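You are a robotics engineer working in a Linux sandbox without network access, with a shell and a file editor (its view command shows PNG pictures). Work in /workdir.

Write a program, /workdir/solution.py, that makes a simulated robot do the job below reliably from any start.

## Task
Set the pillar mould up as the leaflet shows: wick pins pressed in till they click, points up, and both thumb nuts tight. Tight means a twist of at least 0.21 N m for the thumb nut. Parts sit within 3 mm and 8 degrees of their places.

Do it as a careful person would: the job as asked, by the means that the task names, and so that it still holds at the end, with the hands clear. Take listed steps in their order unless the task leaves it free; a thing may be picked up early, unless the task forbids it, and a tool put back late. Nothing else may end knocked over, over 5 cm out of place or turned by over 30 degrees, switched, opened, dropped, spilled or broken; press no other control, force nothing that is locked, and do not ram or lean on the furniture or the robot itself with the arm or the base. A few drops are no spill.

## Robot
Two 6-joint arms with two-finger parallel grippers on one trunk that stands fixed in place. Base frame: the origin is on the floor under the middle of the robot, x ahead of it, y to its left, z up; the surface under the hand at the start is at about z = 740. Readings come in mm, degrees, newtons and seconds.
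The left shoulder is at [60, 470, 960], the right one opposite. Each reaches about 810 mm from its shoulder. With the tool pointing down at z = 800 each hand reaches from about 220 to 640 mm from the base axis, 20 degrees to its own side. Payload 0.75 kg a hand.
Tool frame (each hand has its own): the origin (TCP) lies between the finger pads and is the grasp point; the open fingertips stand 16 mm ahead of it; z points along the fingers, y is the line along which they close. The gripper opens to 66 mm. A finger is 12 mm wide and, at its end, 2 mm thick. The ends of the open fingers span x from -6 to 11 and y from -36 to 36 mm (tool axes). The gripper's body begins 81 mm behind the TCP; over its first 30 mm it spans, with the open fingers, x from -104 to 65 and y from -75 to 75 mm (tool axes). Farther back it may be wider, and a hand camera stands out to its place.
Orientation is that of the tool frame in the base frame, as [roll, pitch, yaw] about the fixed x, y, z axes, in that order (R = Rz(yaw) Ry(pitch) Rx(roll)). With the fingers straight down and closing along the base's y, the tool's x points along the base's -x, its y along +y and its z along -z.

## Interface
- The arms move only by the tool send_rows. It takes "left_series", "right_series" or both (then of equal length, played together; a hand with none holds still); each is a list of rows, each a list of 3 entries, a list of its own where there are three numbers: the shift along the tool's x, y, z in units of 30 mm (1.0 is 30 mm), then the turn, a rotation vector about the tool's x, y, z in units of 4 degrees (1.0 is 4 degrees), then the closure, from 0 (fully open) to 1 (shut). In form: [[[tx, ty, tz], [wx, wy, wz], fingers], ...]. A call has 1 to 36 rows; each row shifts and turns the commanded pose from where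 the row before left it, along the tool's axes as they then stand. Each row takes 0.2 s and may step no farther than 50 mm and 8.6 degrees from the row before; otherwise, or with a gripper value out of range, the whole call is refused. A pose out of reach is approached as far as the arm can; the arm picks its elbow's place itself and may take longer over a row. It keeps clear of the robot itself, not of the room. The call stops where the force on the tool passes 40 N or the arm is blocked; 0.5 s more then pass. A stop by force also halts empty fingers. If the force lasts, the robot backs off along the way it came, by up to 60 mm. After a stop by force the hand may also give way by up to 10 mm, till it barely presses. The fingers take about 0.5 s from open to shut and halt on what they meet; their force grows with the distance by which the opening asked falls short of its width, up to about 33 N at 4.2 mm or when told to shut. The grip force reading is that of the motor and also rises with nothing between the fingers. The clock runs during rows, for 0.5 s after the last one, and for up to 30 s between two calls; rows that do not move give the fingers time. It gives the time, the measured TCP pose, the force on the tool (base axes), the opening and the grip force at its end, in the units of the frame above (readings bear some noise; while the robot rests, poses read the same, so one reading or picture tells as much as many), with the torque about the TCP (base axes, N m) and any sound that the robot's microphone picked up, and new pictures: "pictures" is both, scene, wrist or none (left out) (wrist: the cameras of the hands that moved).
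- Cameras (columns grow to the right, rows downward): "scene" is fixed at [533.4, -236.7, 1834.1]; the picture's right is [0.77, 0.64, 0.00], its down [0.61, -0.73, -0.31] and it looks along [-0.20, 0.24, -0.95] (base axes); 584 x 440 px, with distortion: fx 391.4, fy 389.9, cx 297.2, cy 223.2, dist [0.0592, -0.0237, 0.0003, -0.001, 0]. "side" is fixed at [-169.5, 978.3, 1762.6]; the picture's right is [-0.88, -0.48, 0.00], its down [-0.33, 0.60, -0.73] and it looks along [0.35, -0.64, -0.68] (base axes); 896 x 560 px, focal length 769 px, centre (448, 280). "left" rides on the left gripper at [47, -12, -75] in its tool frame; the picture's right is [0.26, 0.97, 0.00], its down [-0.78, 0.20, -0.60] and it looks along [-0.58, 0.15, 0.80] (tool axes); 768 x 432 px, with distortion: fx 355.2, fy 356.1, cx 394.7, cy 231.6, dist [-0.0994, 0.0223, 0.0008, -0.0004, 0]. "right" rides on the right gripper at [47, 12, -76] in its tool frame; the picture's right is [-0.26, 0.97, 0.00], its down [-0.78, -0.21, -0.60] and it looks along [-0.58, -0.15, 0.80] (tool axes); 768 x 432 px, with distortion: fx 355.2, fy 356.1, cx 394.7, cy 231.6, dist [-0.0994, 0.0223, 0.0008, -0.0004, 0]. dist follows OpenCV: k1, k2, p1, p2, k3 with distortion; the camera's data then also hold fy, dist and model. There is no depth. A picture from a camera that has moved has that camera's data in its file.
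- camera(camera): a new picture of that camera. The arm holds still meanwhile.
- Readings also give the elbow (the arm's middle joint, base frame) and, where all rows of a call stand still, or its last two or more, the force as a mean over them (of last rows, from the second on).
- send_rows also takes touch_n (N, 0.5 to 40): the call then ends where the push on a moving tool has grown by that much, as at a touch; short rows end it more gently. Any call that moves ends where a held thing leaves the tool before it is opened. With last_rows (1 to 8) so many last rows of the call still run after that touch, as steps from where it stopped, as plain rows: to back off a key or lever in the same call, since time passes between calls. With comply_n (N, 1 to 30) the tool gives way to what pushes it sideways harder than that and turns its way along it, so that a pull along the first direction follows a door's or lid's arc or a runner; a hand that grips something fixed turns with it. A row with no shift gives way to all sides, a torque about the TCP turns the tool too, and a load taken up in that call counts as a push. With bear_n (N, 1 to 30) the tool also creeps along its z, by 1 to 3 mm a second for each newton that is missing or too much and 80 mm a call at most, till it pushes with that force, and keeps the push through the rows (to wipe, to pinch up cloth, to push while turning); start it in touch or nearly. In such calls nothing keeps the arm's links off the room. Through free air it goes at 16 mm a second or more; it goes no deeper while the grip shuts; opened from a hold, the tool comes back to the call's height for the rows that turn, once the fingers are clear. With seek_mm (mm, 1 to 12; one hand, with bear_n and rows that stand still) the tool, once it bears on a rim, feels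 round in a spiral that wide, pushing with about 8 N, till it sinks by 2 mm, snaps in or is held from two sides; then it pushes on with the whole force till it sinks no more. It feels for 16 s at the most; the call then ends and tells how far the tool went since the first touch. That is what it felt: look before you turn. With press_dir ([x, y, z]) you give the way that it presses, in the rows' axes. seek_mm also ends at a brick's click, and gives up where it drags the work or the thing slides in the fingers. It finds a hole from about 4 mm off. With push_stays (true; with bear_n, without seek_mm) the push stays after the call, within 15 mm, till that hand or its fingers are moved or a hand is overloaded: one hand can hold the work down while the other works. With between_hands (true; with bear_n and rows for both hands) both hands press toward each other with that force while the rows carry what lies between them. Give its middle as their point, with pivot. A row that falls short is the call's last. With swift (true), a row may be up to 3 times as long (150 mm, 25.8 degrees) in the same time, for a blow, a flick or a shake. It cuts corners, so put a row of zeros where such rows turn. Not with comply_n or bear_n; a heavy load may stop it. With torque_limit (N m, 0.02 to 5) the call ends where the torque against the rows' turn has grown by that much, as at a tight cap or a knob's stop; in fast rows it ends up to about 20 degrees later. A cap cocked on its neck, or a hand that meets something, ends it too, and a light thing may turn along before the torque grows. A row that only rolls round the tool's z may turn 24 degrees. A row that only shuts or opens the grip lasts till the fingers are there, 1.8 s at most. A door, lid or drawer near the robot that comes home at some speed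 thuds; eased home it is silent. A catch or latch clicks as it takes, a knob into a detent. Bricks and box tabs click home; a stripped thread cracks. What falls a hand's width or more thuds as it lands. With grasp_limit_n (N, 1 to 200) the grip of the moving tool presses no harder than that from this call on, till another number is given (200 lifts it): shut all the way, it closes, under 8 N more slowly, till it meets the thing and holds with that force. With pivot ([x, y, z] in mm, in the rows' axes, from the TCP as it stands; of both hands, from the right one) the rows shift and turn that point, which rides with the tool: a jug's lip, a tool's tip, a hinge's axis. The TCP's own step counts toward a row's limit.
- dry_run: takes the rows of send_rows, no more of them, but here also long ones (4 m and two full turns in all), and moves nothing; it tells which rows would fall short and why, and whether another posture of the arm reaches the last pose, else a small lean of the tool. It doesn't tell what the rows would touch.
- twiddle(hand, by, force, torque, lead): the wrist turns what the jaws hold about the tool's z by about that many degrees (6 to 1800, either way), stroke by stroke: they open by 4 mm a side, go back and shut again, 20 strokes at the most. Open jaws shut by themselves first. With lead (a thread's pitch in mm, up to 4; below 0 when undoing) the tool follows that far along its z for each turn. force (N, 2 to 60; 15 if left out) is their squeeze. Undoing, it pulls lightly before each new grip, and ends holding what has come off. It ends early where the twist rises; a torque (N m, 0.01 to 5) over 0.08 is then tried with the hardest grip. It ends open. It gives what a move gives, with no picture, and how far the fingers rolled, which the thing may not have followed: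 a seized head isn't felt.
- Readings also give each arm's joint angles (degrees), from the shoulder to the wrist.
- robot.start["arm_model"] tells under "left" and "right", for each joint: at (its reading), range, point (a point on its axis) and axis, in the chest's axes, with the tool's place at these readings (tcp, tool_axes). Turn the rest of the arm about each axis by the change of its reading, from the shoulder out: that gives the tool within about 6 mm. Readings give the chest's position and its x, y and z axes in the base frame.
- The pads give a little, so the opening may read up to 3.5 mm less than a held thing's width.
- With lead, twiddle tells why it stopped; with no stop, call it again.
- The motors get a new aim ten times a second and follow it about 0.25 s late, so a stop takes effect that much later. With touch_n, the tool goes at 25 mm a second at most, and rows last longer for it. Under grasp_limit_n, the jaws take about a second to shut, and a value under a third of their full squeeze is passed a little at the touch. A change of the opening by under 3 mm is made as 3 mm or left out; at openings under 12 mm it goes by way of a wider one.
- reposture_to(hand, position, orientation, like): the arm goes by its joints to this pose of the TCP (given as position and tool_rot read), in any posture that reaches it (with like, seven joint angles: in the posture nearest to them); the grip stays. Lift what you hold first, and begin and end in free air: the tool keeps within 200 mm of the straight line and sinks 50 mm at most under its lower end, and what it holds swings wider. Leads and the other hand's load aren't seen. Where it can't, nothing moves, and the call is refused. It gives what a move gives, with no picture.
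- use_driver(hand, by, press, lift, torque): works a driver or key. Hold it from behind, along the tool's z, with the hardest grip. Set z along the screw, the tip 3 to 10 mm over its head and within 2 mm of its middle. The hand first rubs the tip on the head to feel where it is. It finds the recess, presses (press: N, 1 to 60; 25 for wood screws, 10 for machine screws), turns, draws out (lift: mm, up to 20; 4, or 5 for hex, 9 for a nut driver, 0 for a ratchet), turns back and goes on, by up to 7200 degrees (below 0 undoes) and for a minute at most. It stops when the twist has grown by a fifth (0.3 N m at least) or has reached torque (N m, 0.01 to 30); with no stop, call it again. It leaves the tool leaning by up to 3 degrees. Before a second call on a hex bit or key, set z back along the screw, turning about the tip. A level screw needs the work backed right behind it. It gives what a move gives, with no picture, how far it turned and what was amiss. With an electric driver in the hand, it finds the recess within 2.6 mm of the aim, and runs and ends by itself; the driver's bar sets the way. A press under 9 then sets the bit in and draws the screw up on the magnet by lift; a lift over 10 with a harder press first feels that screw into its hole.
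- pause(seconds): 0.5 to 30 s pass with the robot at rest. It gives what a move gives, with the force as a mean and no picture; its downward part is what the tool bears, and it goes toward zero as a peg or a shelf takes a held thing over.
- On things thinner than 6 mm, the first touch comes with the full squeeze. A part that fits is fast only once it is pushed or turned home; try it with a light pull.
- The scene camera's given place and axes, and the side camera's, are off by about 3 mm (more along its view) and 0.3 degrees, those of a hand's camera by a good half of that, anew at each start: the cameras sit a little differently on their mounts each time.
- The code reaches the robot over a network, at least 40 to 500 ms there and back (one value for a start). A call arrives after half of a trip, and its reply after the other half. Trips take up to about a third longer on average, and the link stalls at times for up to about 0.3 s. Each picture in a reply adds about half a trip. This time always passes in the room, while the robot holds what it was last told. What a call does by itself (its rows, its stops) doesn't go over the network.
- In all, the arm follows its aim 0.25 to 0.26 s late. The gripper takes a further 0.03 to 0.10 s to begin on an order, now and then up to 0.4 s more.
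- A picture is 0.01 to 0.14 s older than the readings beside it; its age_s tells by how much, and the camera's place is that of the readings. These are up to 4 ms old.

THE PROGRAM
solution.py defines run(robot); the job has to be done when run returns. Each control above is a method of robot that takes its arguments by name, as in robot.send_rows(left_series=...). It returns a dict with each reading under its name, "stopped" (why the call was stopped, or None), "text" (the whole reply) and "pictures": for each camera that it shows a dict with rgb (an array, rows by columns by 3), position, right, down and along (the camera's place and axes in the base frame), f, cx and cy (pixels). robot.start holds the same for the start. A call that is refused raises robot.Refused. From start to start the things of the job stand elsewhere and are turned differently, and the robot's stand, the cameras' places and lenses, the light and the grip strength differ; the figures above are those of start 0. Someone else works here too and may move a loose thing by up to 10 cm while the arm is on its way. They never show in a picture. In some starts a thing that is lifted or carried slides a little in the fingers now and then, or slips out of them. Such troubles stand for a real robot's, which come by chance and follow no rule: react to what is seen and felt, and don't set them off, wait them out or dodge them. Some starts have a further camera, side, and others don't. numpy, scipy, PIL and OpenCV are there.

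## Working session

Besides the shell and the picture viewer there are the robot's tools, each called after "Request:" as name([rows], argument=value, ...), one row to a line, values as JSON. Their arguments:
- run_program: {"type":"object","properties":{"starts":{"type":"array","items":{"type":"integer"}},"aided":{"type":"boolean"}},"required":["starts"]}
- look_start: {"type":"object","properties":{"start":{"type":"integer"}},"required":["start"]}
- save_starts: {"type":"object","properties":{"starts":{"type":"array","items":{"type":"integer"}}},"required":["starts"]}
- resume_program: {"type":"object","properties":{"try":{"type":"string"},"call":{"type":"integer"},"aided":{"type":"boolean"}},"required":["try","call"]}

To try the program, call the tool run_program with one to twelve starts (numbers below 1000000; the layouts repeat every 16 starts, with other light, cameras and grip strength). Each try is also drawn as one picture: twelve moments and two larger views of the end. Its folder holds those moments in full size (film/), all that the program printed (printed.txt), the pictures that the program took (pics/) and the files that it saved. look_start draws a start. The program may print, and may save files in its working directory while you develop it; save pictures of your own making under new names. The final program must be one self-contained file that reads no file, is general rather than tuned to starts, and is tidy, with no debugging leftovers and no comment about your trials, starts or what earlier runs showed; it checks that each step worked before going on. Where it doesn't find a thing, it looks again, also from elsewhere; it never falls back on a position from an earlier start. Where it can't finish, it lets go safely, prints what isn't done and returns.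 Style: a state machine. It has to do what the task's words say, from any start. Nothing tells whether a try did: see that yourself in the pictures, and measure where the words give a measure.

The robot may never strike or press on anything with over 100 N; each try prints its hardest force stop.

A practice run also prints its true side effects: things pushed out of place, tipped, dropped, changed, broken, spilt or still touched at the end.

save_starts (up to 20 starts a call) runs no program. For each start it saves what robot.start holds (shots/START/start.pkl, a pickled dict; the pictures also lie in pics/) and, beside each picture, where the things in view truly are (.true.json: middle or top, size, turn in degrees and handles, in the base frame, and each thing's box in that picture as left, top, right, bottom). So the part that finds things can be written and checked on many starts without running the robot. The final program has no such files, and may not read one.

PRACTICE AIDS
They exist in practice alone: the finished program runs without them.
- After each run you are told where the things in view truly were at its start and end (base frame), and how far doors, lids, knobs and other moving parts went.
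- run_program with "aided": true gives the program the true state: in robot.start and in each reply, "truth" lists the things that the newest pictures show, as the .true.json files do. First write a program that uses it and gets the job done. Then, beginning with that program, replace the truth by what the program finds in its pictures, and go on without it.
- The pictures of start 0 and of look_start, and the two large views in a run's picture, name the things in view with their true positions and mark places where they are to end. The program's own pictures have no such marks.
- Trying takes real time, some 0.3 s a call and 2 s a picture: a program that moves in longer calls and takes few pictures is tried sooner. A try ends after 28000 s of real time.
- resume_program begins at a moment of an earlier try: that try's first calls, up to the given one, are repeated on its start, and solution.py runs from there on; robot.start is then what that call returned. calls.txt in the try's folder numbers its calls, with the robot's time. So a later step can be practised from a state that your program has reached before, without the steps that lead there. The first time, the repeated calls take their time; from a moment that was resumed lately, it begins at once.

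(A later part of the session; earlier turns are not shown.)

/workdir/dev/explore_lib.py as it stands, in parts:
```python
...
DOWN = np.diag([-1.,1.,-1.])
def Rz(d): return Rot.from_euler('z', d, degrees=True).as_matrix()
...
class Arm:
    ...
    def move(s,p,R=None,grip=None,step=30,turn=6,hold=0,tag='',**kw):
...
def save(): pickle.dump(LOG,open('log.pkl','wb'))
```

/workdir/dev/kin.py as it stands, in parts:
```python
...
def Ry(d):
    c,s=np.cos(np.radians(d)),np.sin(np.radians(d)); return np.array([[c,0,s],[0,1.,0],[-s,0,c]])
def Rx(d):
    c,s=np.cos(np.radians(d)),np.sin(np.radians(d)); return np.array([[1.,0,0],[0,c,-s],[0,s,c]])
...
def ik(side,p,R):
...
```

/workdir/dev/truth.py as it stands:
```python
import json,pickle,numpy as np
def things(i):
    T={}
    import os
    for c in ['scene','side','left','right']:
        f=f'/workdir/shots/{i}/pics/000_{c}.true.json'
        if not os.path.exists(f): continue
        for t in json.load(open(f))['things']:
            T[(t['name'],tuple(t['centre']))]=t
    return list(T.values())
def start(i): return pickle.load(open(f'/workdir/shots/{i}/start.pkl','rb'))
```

```bash
cd /workdir; ls runs/004_start0/pics; cat > dev/mont.py <<'EOF'
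#!/usr/bin/env python3
# usage: mont.py out cols scale [flip] files...
import sys,cv2,numpy as np,os
out,cols,sc=sys.argv[1],int(sys.argv[2]),float(sys.argv[3]); fs=sys.argv[4:]
flip=fs[0]=='flip'
if flip: fs=fs[1:]
ims=[]
for f in fs:
    im=cv2.imread(f)
    if flip: im=im[::-1,::-1].copy()
    im=cv2.resize(im,None,fx=sc,fy=sc,interpolation=cv2.INTER_AREA if sc<1 else cv2.INTER_CUBIC)
    cv2.putText(im,os.path.basename(f)[:-4],(3,12),0,0.45,(0,255,255),1); ims.append(im)
h=max(i.shape[0] for i in ims); w=max(i.shape[1] for i in ims)
rows=(len(ims)+cols-1)//cols
M=np.zeros((rows*h,cols*w,3),np.uint8)
for k,i in enumerate(ims): M[k//cols*h:k//cols*h+i.shape[0],k%cols*w:k%cols*w+i.shape[1]]=i
cv2.imwrite(out,M)
EOF
chmod +x dev/mont.py; dev/mont.py tmp/a.png 2 1 flip $(ls runs/004_start0/pics/*left.png | tail -n +2); dev/mont.py tmp/b.png 2 1 flip $(ls runs/004_start0/pics/*right.png | tail -n +2)
cd dev; python3 -c "
from truth import *
for i in (0,16,1,17,4,20):
    s=start(i); print(i,list(s['pictures']),s['pictures']['scene']['position'],s['left_position'],[(t['centre'],t['yaw']) for t in things(i) if t['name'] in('mould base','square mould tube')])
for i in range(32):
    s=start(i); print(i,'side' in s['pictures'], s['pictures']['left']['f'],s['pictures']['left']['cx'],s['pictures']['scene']['f'],end='; ')
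"
```

```text
000_left.json
000_left.png
000_right.json
000_right.png
000_scene.json
000_scene.png
000_side.json
000_side.png
001_right.json
001_right.png
002_right.json
002_right.png
003_right.json
003_right.png
005_right.json
005_right.png
006_right.json
006_right.png
010_left.json
010_left.png
012_left.json
012_left.png
013_left.json
013_left.png
014_left.json
014_left.png
016_left.json
016_left.png
017_left.json
017_left.png
018_left.json
018_left.png
020_left.json
020_left.png
0 ['scene', 'right', 'left', 'side'] [ 533.4 -236.7 1834.1] [317.4, 273.7, 1086.6] [([379.0, 114.0, 809.0], 172.0), ([425.0, 449.0, 782.0], -119.0)]
16 ['scene', 'right', 'left', 'side'] [   3.6  -73.8 1853.2] [364.3, 337.2, 1041.1] [([379.0, 114.0, 809.0], 172.0), ([425.0, 449.0, 782.0], -119.0)]
1 ['scene', 'right', 'left', 'side'] [ 202.9 -213.5 1879.1] [271.0, 104.6, 1069.8] [([536.0, 4.0, 809.0], 60.0), ([433.0, 254.0, 782.0], -42.0)]
17 ['scene', 'right', 'left', 'side'] [ 233.    57.6 1881.1] [329.9, 130.2, 1017.9] [([536.0, 4.0, 809.0], 60.0), ([433.0, 254.0, 782.0], -42.0)]
4 ['scene', 'right', 'left', 'side'] [ 303.     7.1 1829.2] [358.1, 318.8, 1059.0] [([534.0, 126.0, 809.0], 141.0), ([798.0, 329.0, 782.0], 111.0)]
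20 ['scene', 'right', 'left', 'side'] [ 367.7  329.8 1808.9] [340.0, 243.0, 1087.3] [([534.0, 126.0, 809.0], 141.0), ([798.0, 329.0, 782.0], 111.0)]
0 True 355.2 394.7 391.4; 1 True 355.2 394.7 498.4; 2 True 355.2 394.7 528.7; 3 True 355.2 394.7 442.3; 4 True 355.2 394.7 501.9; 5 True 355.2 394.7 444.9; 6 True 355.2 394.7 488.1; 7 True 355.2 394.7 591.6; 8 True 355.2 394.7 502.6; 9 True 355.2 394.7 591.6; 10 True 355.2 394.7 591.6; 11 True 355.2 394.7 443.9; 12 True 355.2 394.7 484.1; 13 True 355.2 394.7 524.6; 14 True 355.2 394.7 460.4; 15 True 355.2 394.7 591.6; 16 True 355.2 394.7 534.4; 17 True 355.2 394.7 564.9; 18 True 355.2 394.7 500.7; 19 True 355.2 394.7 393.4; 20 True 355.2 394.7 426.9; 21 True 355.2 394.7 484.1; 22 True 355.2 394.7 458.5; 23 True 355.2 394.7 492.6; 24 True 355.2 394.7 472.2; 25 True 355.2 394.7 422.1; 26 True 355.2 394.7 486.6; 27 True 355.2 394.7 424.9; 28 True 355.2 394.7 532.7; 29 True 355.2 394.7 524.3; 30 True 355.2 394.7 454.3; 31 True 355.2 394.7 591.6; 
```

View /workdir/tmp/a.png

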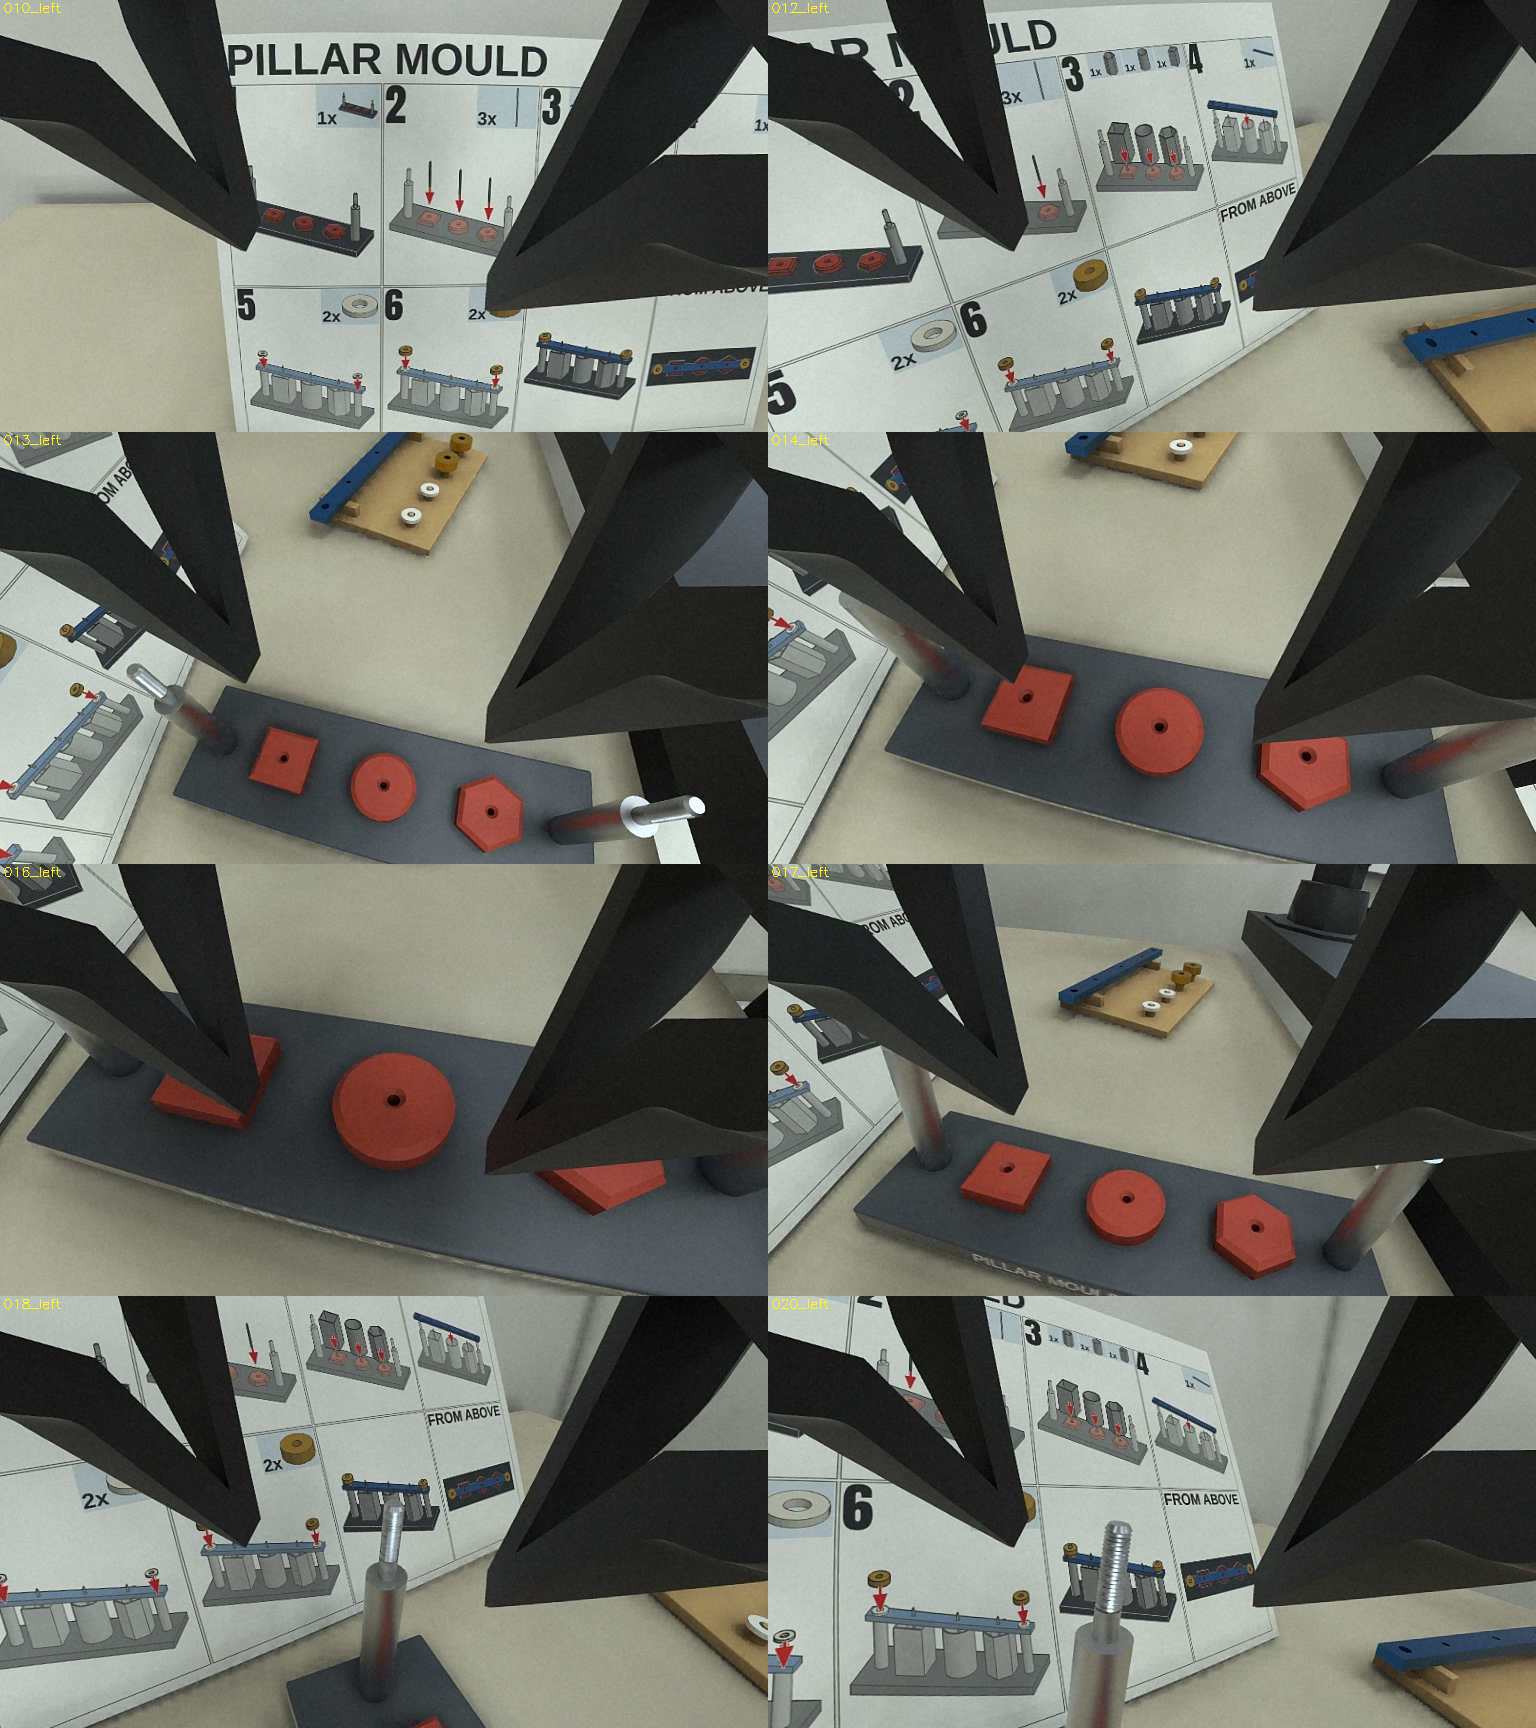

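View /workdir/tmp/b.png

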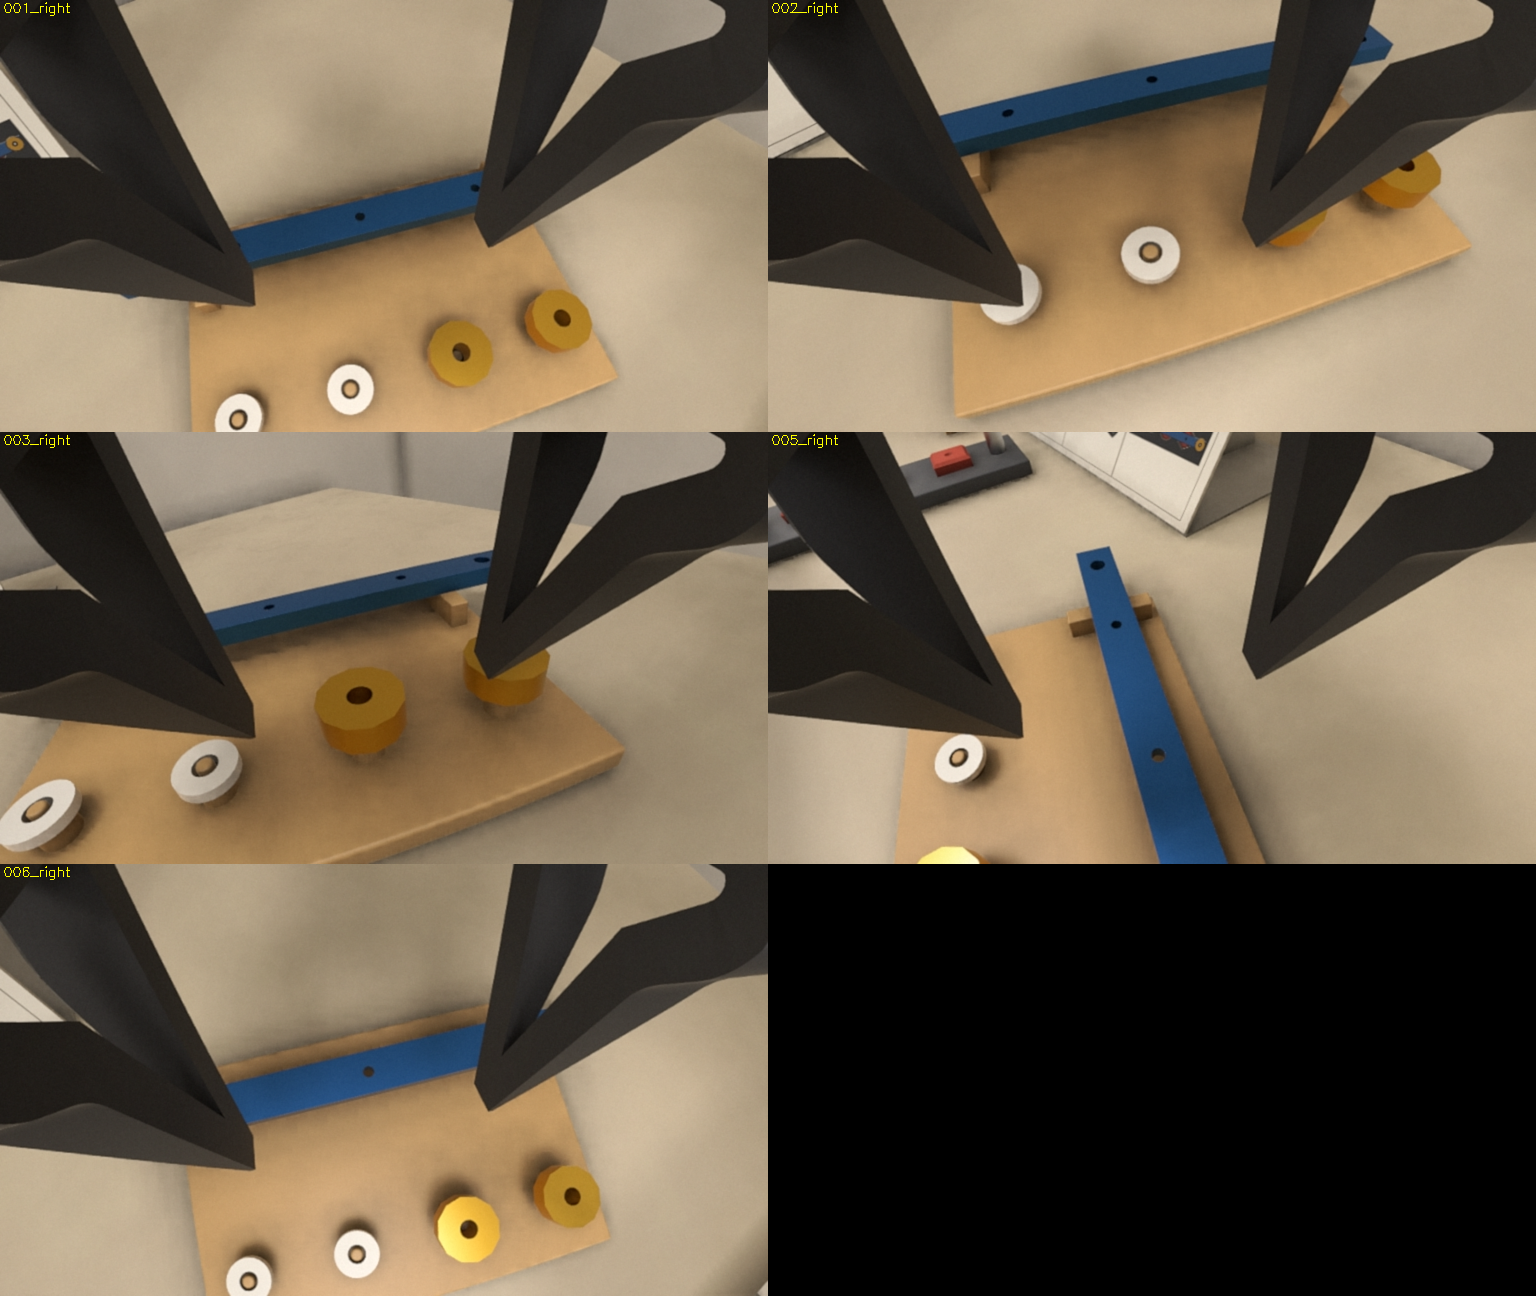

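```bash
cd /workdir/dev; cat > cam.py <<'EOF'
import json,numpy as np,cv2
from scipy.spatial.transform import Rotation as Rot
def load(path):
    c=json.load(open(path+'.json')); c['rgb']=cv2.imread(path+'.png')[:,:,::-1].copy()
    c['R']=np.array([c['right'],c['down'],c['along']]).T; U,_,V=np.linalg.svd(c['R']); c['R']=U@V; c['p']=np.array(c['position']); return c
def projc(c,X):
    x=X[...,0]/X[...,2]; y=X[...,1]/X[...,2]; k1,k2,p1,p2,k3=c.get('dist',[0]*5); r=x*x+y*y; g=1+r*(k1+r*(k2+r*k3))
    return np.stack([c['f']*(x*g+2*p1*x*y+p2*(r+2*x*x))+c['cx'],c.get('fy',c['f'])*(y*g+p1*(r+2*y*y)+2*p2*x*y)+c['cy']],-1)
def proj(c,X,R=None,p=None):
    R=c['R'] if R is None else R; p=c['p'] if p is None else p
    return projc(c,(np.array(X,float)-p)@R)
EOF
cat > ba0.py <<'EOF'
from cam import *; from kin import *
from scipy.optimize import least_squares
# coordinates read off the flipped montage
obs={'013':((0,432),dict(hs=(284,758),hr=(384,785),hh=(491,812),c_sf=(226,686),c_sn=(174,795),c_hf=(591,772),ts=(134,670),th=(698,807),sh=(639,816),ss=(168,698))),
'014':((768,432),dict(hs=(1026,696),hr=(1160,726),hh=(1307,756),c_sn=(885,749))),
'016':((0,864),dict(hr=(394,1098),c_sn=(27,1139))),
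'017':((768,864),dict(hs=(1007,1167),hr=(1127,1197),hh=(1256,1226),c_sf=(950,1111),c_sn=(853,1211))),
'018':((0,1296),dict(ts=(395,1497),ss=(387,1577),c_sf=(420,1636),c_sn=(287,1682))),
}
del obs['016']
def model(g):
    d,zs,zp,D,zsh=g
    return dict(hs=(-d,0,zs),hr=(0,0,zs),hh=(d,0,zs),c_sf=(-145,45,zp),c_sn=(-145,-45,zp),c_hf=(145,45,zp),ts=(-D,0,139),th=(D,0,139),ss=(-D,0,zsh),sh=(D,0,zsh))
cams={k:load(f'../runs/004_start0/pics/{k}_left') for k in obs}
RB=Rz(172);pB=np.array([379,114,740])
def res(x):
    M=model(x[:5]);r=[]
    for i,(k,(o,pts)) in enumerate(obs.items()):
        c=cams[k];e=x[5+6*i:11+6*i]
        for n,uv in pts.items():
            r+=list(proj(c,RB@np.array(M[n])+pB,Rot.from_rotvec(e[:3],degrees=True).as_matrix()@c['R'],c['p']+e[3:])-(np.array([767,431])-(np.array(uv)-o)))
    return np.array(r)
s=least_squares(res,np.r_[68,24,14,125,105,np.zeros(6*len(obs))])
print(np.round(s.x[:5],1),np.round(s.fun,1));print(np.round(s.x[5:].reshape(-1,6),1))
EOF
python3 ba0.py
```

```text
[ 72.1  23.6   9.8 118.5 102.7] [ 0.3  0.   0.4 -0.4 -0.2 -0.1 -0.9  0.8  0.2 -0.2  0.6  0.2  2.1  1.
 -0.6  0.5  0.8 -0.4 -2.8 -1.5 -0.1  0.6  0.1  0.1  0.1 -0.3 -0.  -0.5
 -0.3 -0.3  0.3 -0.1  0.   0.2 -0.4  0.2  0.3 -0.1  0.3 -2.1 -0.6  2.6
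 -1.5  0.3  1.6 -0.6]
[[  3.   -1.6  -0.9   0.5  -7.   -7.6]
 [  5.2  -0.7  -1.7   2.7 -13.   -5.9]
 [  2.6  -0.8  -2.3  -1.7  -5.9  -9.9]
 [  3.8  -0.7  -0.2   0.8 -11.3  -8. ]]
```

```bash
cd /workdir; cat dev/explore_lib.py > solution.py; cat >> solution.py <<'EOF'
def base(r):
    print('   ',[(t['centre'],t['yaw'],t['tilt'],t['foot_top_z']) for t in r['truth'] if t['name']=='mould base'], r['left_finger_force'])
def run(robot):
    L=Arm(robot,'left'); R=Arm(robot,'right')
    R.move([300,-350,1000],DOWN)
    L.move([379,114,960],Rz(-98)@DOWN)
    L.move([379,116,800],Rz(-98)@DOWN)
    base(L.move([379,116,771],pictures='wrist',step=5,tag='down'))
    base(L.move(L.cp,grip=1,hold=3,pictures='wrist',tag='shut'))
    for k in range(5):
        base(L.move(L.cp+[0,0,10],step=3,tag='lift',pictures='wrist' if k in (2,4) else 'none'))
    base(L.move(L.cp+[0,0,-45],step=3,tag='lower'))
    base(L.move(L.cp+[-10,-60,0],step=5,tag='drag',pictures='wrist'))
    base(L.move(L.cp,Rz(40)@L.cR,turn=2,tag='turn',pictures='wrist'))
    base(L.move(L.cp,grip=0,hold=3,tag='open'))
    base(L.move(L.cp+[0,0,180],tag='up',pictures='both'))
    save()
EOF
```

```text
(no output)
```

Request:
run_program(starts=[0], aided=true)

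```text
start 0: the program ran to its end; ended at 36 s after 15 calls; force stops 0; side effects: none; picture: runs/006_start0/film.png
truly, at the start (base frame, mm): mould base middle [379.0, 114.0, 809.0], turned 172.0 degrees; square mould tube middle [425.0, 449.0, 782.0], turned -119.0 degrees; round mould tube middle [298.0, 496.0, 782.0], turned -5.0 degrees; hexagonal mould tube middle [295.0, 298.0, 782.0], turned -42.0 degrees; bridge bar middle [421.0, -274.0, 771.0], turned -112.0 degrees; washer middle [372.0, -167.0, 764.0], turned -112.0 degrees; washer middle [352.0, -218.0, 764.0], turned -112.0 degrees; wick pin middle [509.0, 378.0, 803.0], turned -93.0 degrees; wick pin middle [506.0, 328.0, 803.0], turned -93.0 degrees; wick pin middle [504.0, 279.0, 803.0], turned -93.0 degrees; thumb nut middle [332.0, -268.0, 770.0], turned -112.0 degrees; thumb nut middle [312.0, -318.0, 770.0], turned -112.0 degrees; parts board middle [379.0, -258.0, 753.0], turned -112.0 degrees; leaflet middle [657.0, 67.0, 873.0], turned -91.0 degrees; pin block middle [508.0, 329.0, 757.0], turned -93.0 degrees
truly, at the end (base frame, mm): mould base middle [372.0, 87.0, 809.0], turned 170.0 degrees; square mould tube middle [425.0, 449.0, 782.0], turned -119.0 degrees; round mould tube middle [298.0, 496.0, 782.0], turned -5.0 degrees; hexagonal mould tube middle [295.0, 298.0, 782.0], turned -42.0 degrees; bridge bar middle [421.0, -274.0, 771.0], turned -112.0 degrees; washer middle [372.0, -167.0, 764.0], turned -112.0 degrees; washer middle [352.0, -218.0, 764.0], turned -112.0 degrees; wick pin middle [509.0, 378.0, 803.0], turned -93.0 degrees; wick pin middle [506.0, 328.0, 803.0], turned -93.0 degrees; wick pin middle [504.0, 279.0, 803.0], turned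 -93.0 degrees; thumb nut middle [332.0, -268.0, 770.0], turned -112.0 degrees; thumb nut middle [312.0, -318.0, 770.0], turned -112.0 degrees; parts board middle [379.0, -258.0, 753.0], turned -112.0 degrees; leaflet middle [657.0, 67.0, 873.0], turned -91.0 degrees; pin block middle [508.0, 329.0, 757.0], turned -93.0 degrees
down left t 10.9 cmd [379. 116. 771.] err [ 3.1 -1.9  5.7] rot err [-0.2 -0.6  0. ] F [1.6, -2.7, 5.3] T [0.26, 0.23, 0.0] w 66.0 None
    [([379.0, 114.0, 809.0], 172.0, 0, [740.0, 879.0])] 0.0
shut left t 12.7 cmd [379. 116. 771.] err [-0.3 -1.7  3.9] rot err [-0.  -0.1  0.2] F [3.1, -5.6, 10.1] T [0.26, 0.53, 0.08] w 43.9 None
    [([380.0, 113.0, 809.0], 171.0, 0, [740.0, 879.0])] 32.8
lift left t 14.4 cmd [379. 116. 781.] err [-0.5 -1.7 -5.9] rot err [-0.  -0.1  0.2] F [3.7, -6.4, -4.8] T [-0.32, -0.19, 0.07] w 43.9 None
    [([380.0, 113.0, 809.0], 171.0, 0, [740.0, 879.0])] 32.5
lift left t 15.9 cmd [379. 116. 791.] err [ -2.9   2.4 -15.1] rot err [1.2 0.6 0.2] F [2.3, -3.5, -11.9] T [-0.39, -0.32, 0.04] w 43.9 None
    [([377.0, 118.0, 809.0], 171.0, 0, [740.0, 879.0])] 33.2
lift left t 17.4 cmd [379. 116. 801.] err [ -6.    6.5 -24.4] rot err [ 2.3  1.6 -0.2] F [0.8, -1.1, -16.9] T [-0.37, -0.51, -0.07] w 43.9 None
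    [([375.0, 122.0, 810.0], 170.0, 0, [740.0, 879.0])] 32.8
lift left t 19.1 cmd [379. 116. 811.] err [ -8.4  10.2 -33.2] rot err [ 3.3  2.4 -0.2] F [2.3, -2.3, -21.9] T [-0.32, -0.49, -0.06] w 43.9 None
    [([372.0, 126.0, 810.0], 170.0, 0, [740.0, 880.0])] 33.1
lift left t 20.6 cmd [379. 116. 821.] err [ -9.8  12.2 -41.5] rot err [ 4.   3.1 -0.2] F [5.2, -6.3, -25.1] T [-0.32, -0.42, -0.03] w 43.9 None
    [([371.0, 129.0, 811.0], 170.0, 1, [740.0, 882.0])] 32.4
lower left t 24.5 cmd [379. 116. 776.] err [-1.5  2.4  2.7] rot err [1.  0.7 0.2] F [-2.4, 2.5, 11.5] T [0.53, 0.4, -0.07] w 43.9 None
    [([379.0, 118.0, 809.0], 170.0, 0, [740.0, 879.0])] 33.2
drag left t 27.8 cmd [369.  56. 776.] err [10.  14.7 -1.8] rot err [ 1.7 -0.1  0.5] F [-7.0, 20.7, -0.4] T [-0.31, 0.04, 0.02] w 43.9 None
    [([382.0, 78.0, 809.0], 170.0, 0, [740.0, 879.0])] 33.7
turn left t 31.8 cmd [369.  56. 776.] err [ 7.4 -0.5  1.2] rot err [ -0.1  -1.  -13.8] F [-1.2, 1.2, 1.1] T [0.08, 0.11, 0.03] w 0.0 stopped in row 15 (left hand): the held thing left the tool; the commanded pose is now the measured one
    [([372.0, 87.0, 809.0], 170.0, 0, [740.0, 879.0])] 25.7
open left t 33.8 cmd [369.  56. 776.] err [ 7.3 -0.6  1.2] rot err [ -0.1  -0.9 -13.8] F [-0.3, 1.4, 0.6] T [-0.01, 0.08, 0.0] w 66.0 None
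    [([372.0, 87.0, 809.0], 170.0, 0, [740.0, 879.0])] 0.1
up left t 35.8 cmd [369.  56. 956.] err [  4.6   2.6 -16.4] rot err [  1.2   0.2 -13.6] F [0.2, 0.2, -6.7] T [-0.23, -0.13, 0.01] w 66.0 None
    [([372.0, 87.0, 809.0], 170.0, 0, [740.0, 879.0])] 0.1
```

```bash
cd /workdir; cat dev/explore_lib.py > solution.py; cat >> solution.py <<'EOF'
def base(r):
    print('   ',[(t['centre'],t['yaw'],t['tilt']) for t in r['truth'] if t['name']=='mould base'], r['left_finger_force'])
def run(robot):
    L=Arm(robot,'left'); R=Arm(robot,'right')
    R.move([300,-350,1000],DOWN)
    L.move([262,131,960],Rz(-60)@DOWN)
    L.move([262,133,900],pictures='wrist')
    base(L.move([262,133,830],pictures='wrist',step=10,tag='down'))
    base(L.move(L.cp,grip=1,hold=3,pictures='wrist',tag='shut'))
    for k in range(6):
        base(L.move(L.cp+[12,-25,0],step=5,tag='drag',pictures='scene' if k==5 else 'none'))
    base(L.move(L.cp+[-35,-45,0],step=5,tag='drag',pictures='wrist'))
    base(L.move(L.cp,grip=0,hold=3,tag='open'))
    base(L.move(L.cp+[0,0,120],tag='up',pictures='both'))
    save()
EOF
```

```text
(no output)
```

Request:
run_program(starts=[0], aided=true)

```text
start 0: the program ran to its end; ended at 30 s after 14 calls; force stops 0; side effects: none; picture: runs/007_start0/film.png
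truly, at the start (base frame, mm): mould base middle [379.0, 114.0, 809.0], turned 172.0 degrees; square mould tube middle [425.0, 449.0, 782.0], turned -119.0 degrees; round mould tube middle [298.0, 496.0, 782.0], turned -5.0 degrees; hexagonal mould tube middle [295.0, 298.0, 782.0], turned -42.0 degrees; bridge bar middle [421.0, -274.0, 771.0], turned -112.0 degrees; washer middle [372.0, -167.0, 764.0], turned -112.0 degrees; washer middle [352.0, -218.0, 764.0], turned -112.0 degrees; wick pin middle [509.0, 378.0, 803.0], turned -93.0 degrees; wick pin middle [506.0, 328.0, 803.0], turned -93.0 degrees; wick pin middle [504.0, 279.0, 803.0], turned -93.0 degrees; thumb nut middle [332.0, -268.0, 770.0], turned -112.0 degrees; thumb nut middle [312.0, -318.0, 770.0], turned -112.0 degrees; parts board middle [379.0, -258.0, 753.0], turned -112.0 degrees; leaflet middle [657.0, 67.0, 873.0], turned -91.0 degrees; pin block middle [508.0, 329.0, 757.0], turned -93.0 degrees
truly, at the end (base frame, mm): mould base middle [387.0, 108.0, 809.0], turned 172.0 degrees; square mould tube middle [425.0, 449.0, 782.0], turned -119.0 degrees; round mould tube middle [298.0, 496.0, 782.0], turned -5.0 degrees; hexagonal mould tube middle [295.0, 298.0, 782.0], turned -42.0 degrees; bridge bar middle [421.0, -274.0, 771.0], turned -112.0 degrees; washer middle [372.0, -167.0, 764.0], turned -112.0 degrees; washer middle [352.0, -218.0, 764.0], turned -112.0 degrees; wick pin middle [509.0, 378.0, 803.0], turned -93.0 degrees; wick pin middle [506.0, 328.0, 803.0], turned -93.0 degrees; wick pin middle [504.0, 279.0, 803.0], turned -93.0 degrees; thumb nut middle [332.0, -268.0, 770.0], turned -112.0 degrees; thumb nut middle [312.0, -318.0, 770.0], turned -112.0 degrees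; parts board middle [379.0, -258.0, 753.0], turned -112.0 degrees; leaflet middle [657.0, 67.0, 873.0], turned -91.0 degrees
t t 2.9 cmd [ 300. -350. 1000.] err [ 3.3  3.  -1.7] rot err [ 0.3  0.1 -0.1] F [10.0, 6.2, 1.0] T [0.11, -0.39, -0.03] w 66.0 None
 left t 5.7 cmd [262. 131. 960.] err [-0.4  3.2  1.9] rot err [ 0.4 -0.1  0.3] F [-6.2, 10.5, -1.4] T [0.21, 0.18, 0.01] w 66.0 None
 left t 7.0 cmd [262. 133. 900.] err [ 1.9 -2.5  6. ] rot err [-0.4 -0.6  0.2] F [-0.5, -1.8, 5.7] T [0.19, 0.21, 0.08] w 66.0 None
down left t 9.3 cmd [262. 133. 830.] err [ 2.  -1.5  6.3] rot err [-0.4 -0.6  0.2] F [1.1, -1.8, 5.4] T [0.23, 0.22, 0.08] w 66.0 None
    [([379.0, 114.0, 809.0], 172.0, 0)] 0.1
shut left t 11.3 cmd [262. 133. 830.] err [-3.1 -3.2  4.5] rot err [-0.6 -0.1  0.1] F [-3.3, -3.6, 6.5] T [-0.02, 0.36, 0.0] w 17.7 None
    [([380.0, 115.0, 809.0], 171.0, 0)] 32.8
drag left t 13.4 cmd [274. 108. 830.] err [-5.1  4.6  1.2] rot err [0.4 0.3 0.2] F [-12.7, 17.8, 5.0] T [-0.42, 0.22, 0.07] w 17.7 None
    [([388.0, 106.0, 810.0], 173.0, 0)] 33.1
drag left t 15.2 cmd [286.  83. 830.] err [-6.6 14.4  2.3] rot err [ 0.  -0.4  0. ] F [-2.5, 5.3, -0.5] T [-0.35, -0.08, 0.03] w 0.0 stopped in row 4 (left hand): the held thing left the tool; the commanded pose is now the measured one
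    [([387.0, 108.0, 809.0], 172.0, 0)] 25.9
drag left t 17.1 cmd [298.  58. 830.] err [-7.  15.   7.5] rot err [-0.3 -0.6  0.1] F [-5.6, 13.4, 1.4] T [-0.31, -0.11, 0.01] w 0.0 None
    [([387.0, 108.0, 809.0], 172.0, 0)] 26.3
drag left t 19.1 cmd [310.  33. 830.] err [-6.4 15.1  8.1] rot err [-0.3 -0.6  0.1] F [-6.8, 14.1, 0.4] T [-0.31, -0.16, -0.03] w 0.0 None
    [([387.0, 108.0, 809.0], 172.0, 0)] 26.4
drag left t 21.0 cmd [322.   8. 830.] err [-6.2 14.5  7.7] rot err [-0.2 -0.6  0.1] F [-8.5, 15.5, 0.5] T [-0.28, -0.11, -0.02] w 0.0 None
    [([387.0, 108.0, 809.0], 172.0, 0)] 26.1
drag left t 22.9 cmd [334. -17. 830.] err [-6.6 14.2  7.4] rot err [-0.2 -0.6  0.1] F [-9.5, 18.6, 0.2] T [-0.3, -0.11, -0.05] w 0.0 None
    [([387.0, 108.0, 809.0], 172.0, 0)] 25.7
drag left t 26.2 cmd [299. -62. 830.] err [-5.4 13.5  6.7] rot err [-0.1 -0.5  0.1] F [-9.6, 23.1, 0.7] T [-0.27, -0.01, -0.02] w 0.0 None
    [([387.0, 108.0, 809.0], 172.0, 0)] 25.6
open left t 28.2 cmd [299. -62. 830.] err [-6.  13.1  6.8] rot err [-0.2 -0.5  0.1] F [-0.6, 1.6, 3.9] T [0.3, 0.03, 0.01] w 66.0 None
    [([387.0, 108.0, 809.0], 172.0, 0)] 0.1
up left t 29.9 cmd [299. -62. 950.] err [-8.6 14.4  2.1] rot err [ 0.  -0.4  0.1] F [-9.6, 21.7, -6.2] T [-0.21, -0.02, -0.07] w 66.0 None
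    [([387.0, 108.0, 809.0], 172.0, 0)] 0.0
```

```bash
cd /workdir; dev/mont.py tmp/a.png 2 0.8 flip $(ls runs/007_start0/pics/*left.png | tail -n +2 | head -4)
```

```text
(no output)
```

View /workdir/tmp/a.png

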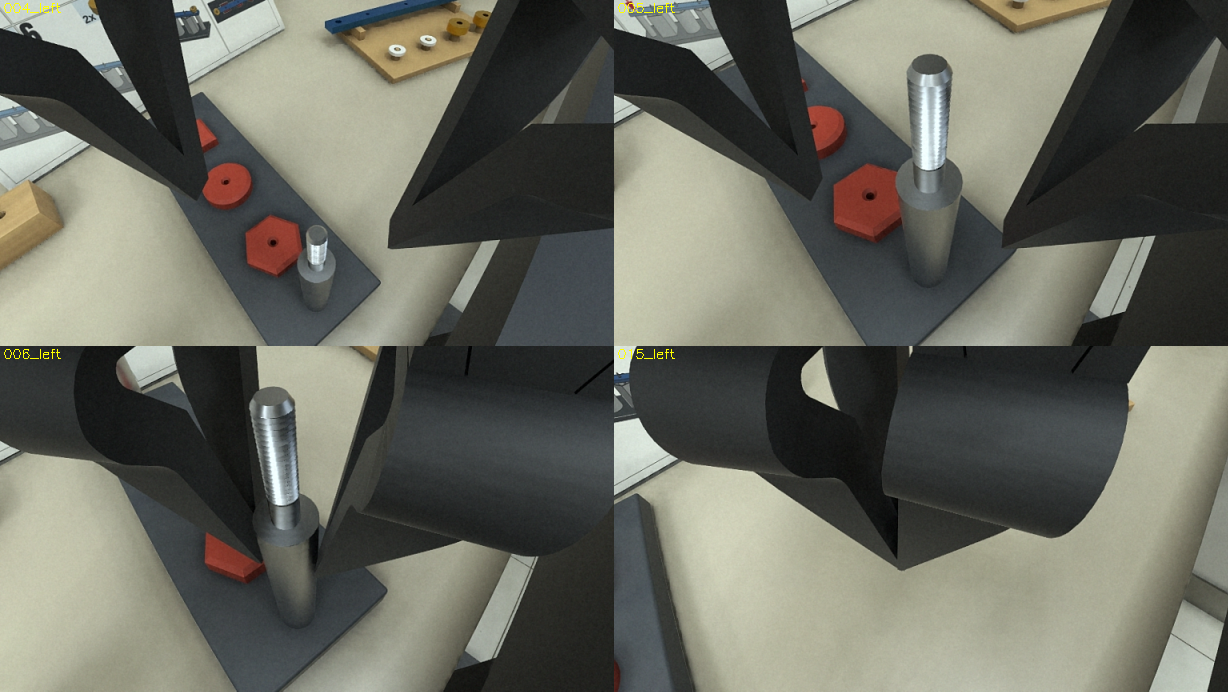

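```bash
cd /workdir/dev; cat > ortho.py <<'EOF'
from cam import *
ims=[]
S=3.2
xs=np.arange(1000,100,-S); ys=np.arange(700,-700,-S)
X=np.stack([*np.meshgrid(xs,ys,indexing='ij'),np.full((len(xs),len(ys)),745.)],-1)
for i in range(16):
    st=[]
    for j in (i,i+16):
      for n in ('scene','side'):
        c=load(f'../shots/{j}/pics/000_{n}'); uv=proj(c,X).astype(np.float32)
        st.append(cv2.remap(c['rgb'][:,:,::-1].copy(),uv[...,0],uv[...,1],cv2.INTER_LINEAR))
    im=np.where((st[0].max(2)<85)[...,None],st[2],st[0]).copy()
    for y in (470,-470):
        for r,col in((575,(0,200,0)),(650,(255,0,255))): cv2.circle(im,(int((700-y)/S),int((1000-60)/S)),int(r/S),col,1)
    cv2.putText(im,str(i),(3,15),0,0.6,(0,255,255),2); ims.append(im)
cv2.imwrite('../tmp/a.png',np.vstack([np.hstack(ims[r*4:r*4+4]) for r in range(4)]))
EOF
python3 ortho.py
```

```text
(no output)
```

View /workdir/tmp/a.png

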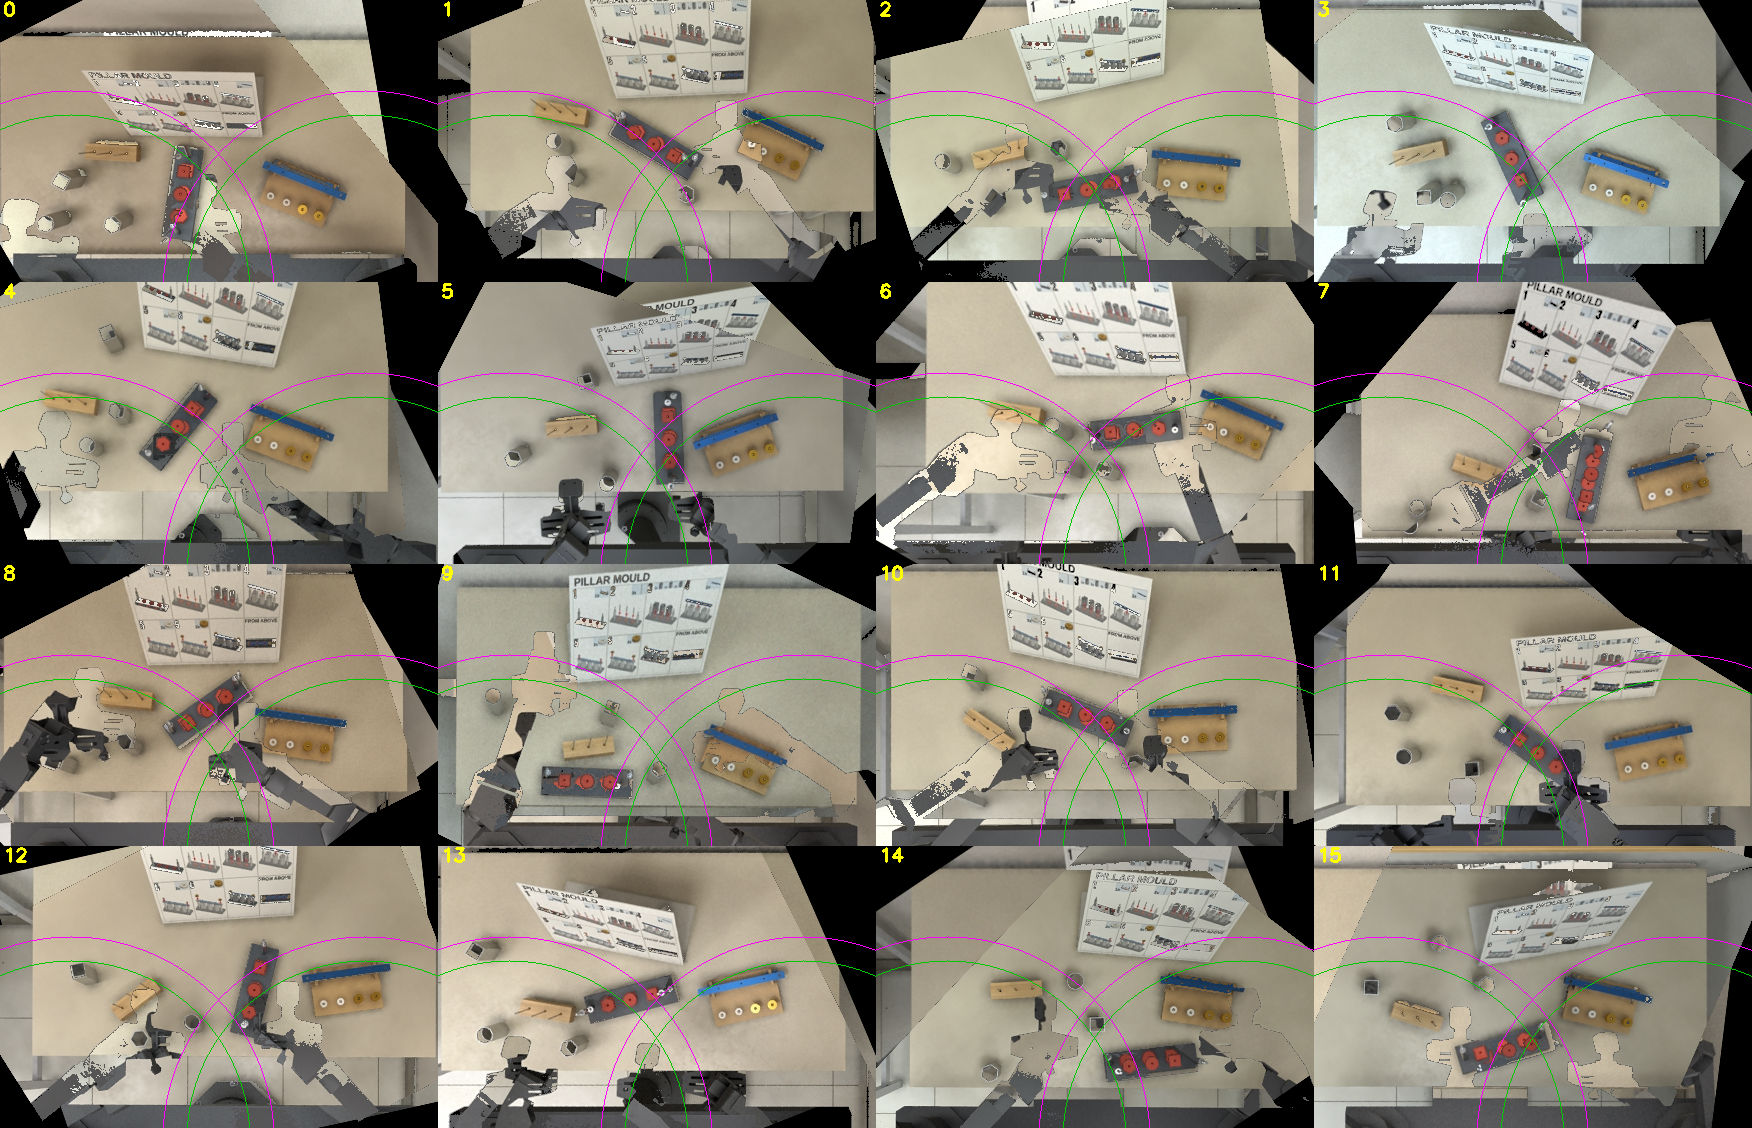

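```bash
cd /workdir; cat dev/explore_lib.py dev/kin.py > solution.py; cat >> solution.py <<'EOF'
def run(robot):
    L=Arm(robot,'left'); R=Arm(robot,'right')
    B=[t for t in robot.start['truth'] if t['name']=='mould base'][0]
    c=np.array(B['centre']); 
    A,O=(L,R) if c[1]>0 else (R,L); m=1 if c[1]>0 else -1
    O.move([300,-450*m,1000],DOWN)
    rng=np.random.default_rng(1)
    n=0
    while n<26:
        p=np.array([c[0]+rng.uniform(-110,110),c[1]+rng.uniform(-110,110),rng.uniform(930,1010)])
        Rt=Rx(rng.uniform(-18,18))@Ry(rng.uniform(-18,18))@Rz(-50*m-110+n*8.5)@DOWN
        q=ik(A.side,p,Rt)
        if q is None or q[2]<30 or q[4]>118 or p[0]>470: continue
        v=Rt.T@(np.array([c[0],c[1],760])-p)-[47,0,-75]; v/=np.linalg.norm(v)
        if v@[-.58,0.15*m,.8]<0.95: continue
        A.move(p,Rt,pictures='wrist',tag='rand',hold=2); n+=1
    A.move([c[0],c[1]+30*m,930],Rz(-70*m)@DOWN)
    for ax in range(3):
        for d in (6,6,-3,-3,-3,-3,-6):
            A.move(A.cp+np.eye(3)[ax]*d*(2 if ax==2 else 1),pictures='wrist',tag='small',hold=2)
    for g in (0.2,0.4,0.6,0.8,0.94,1):
        A.move(A.cp+([0,200*m,0] if g==0.2 else 0),grip=g,pictures='wrist',tag='grip',hold=2)
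    save()
EOF
```

```text
(no output)
```

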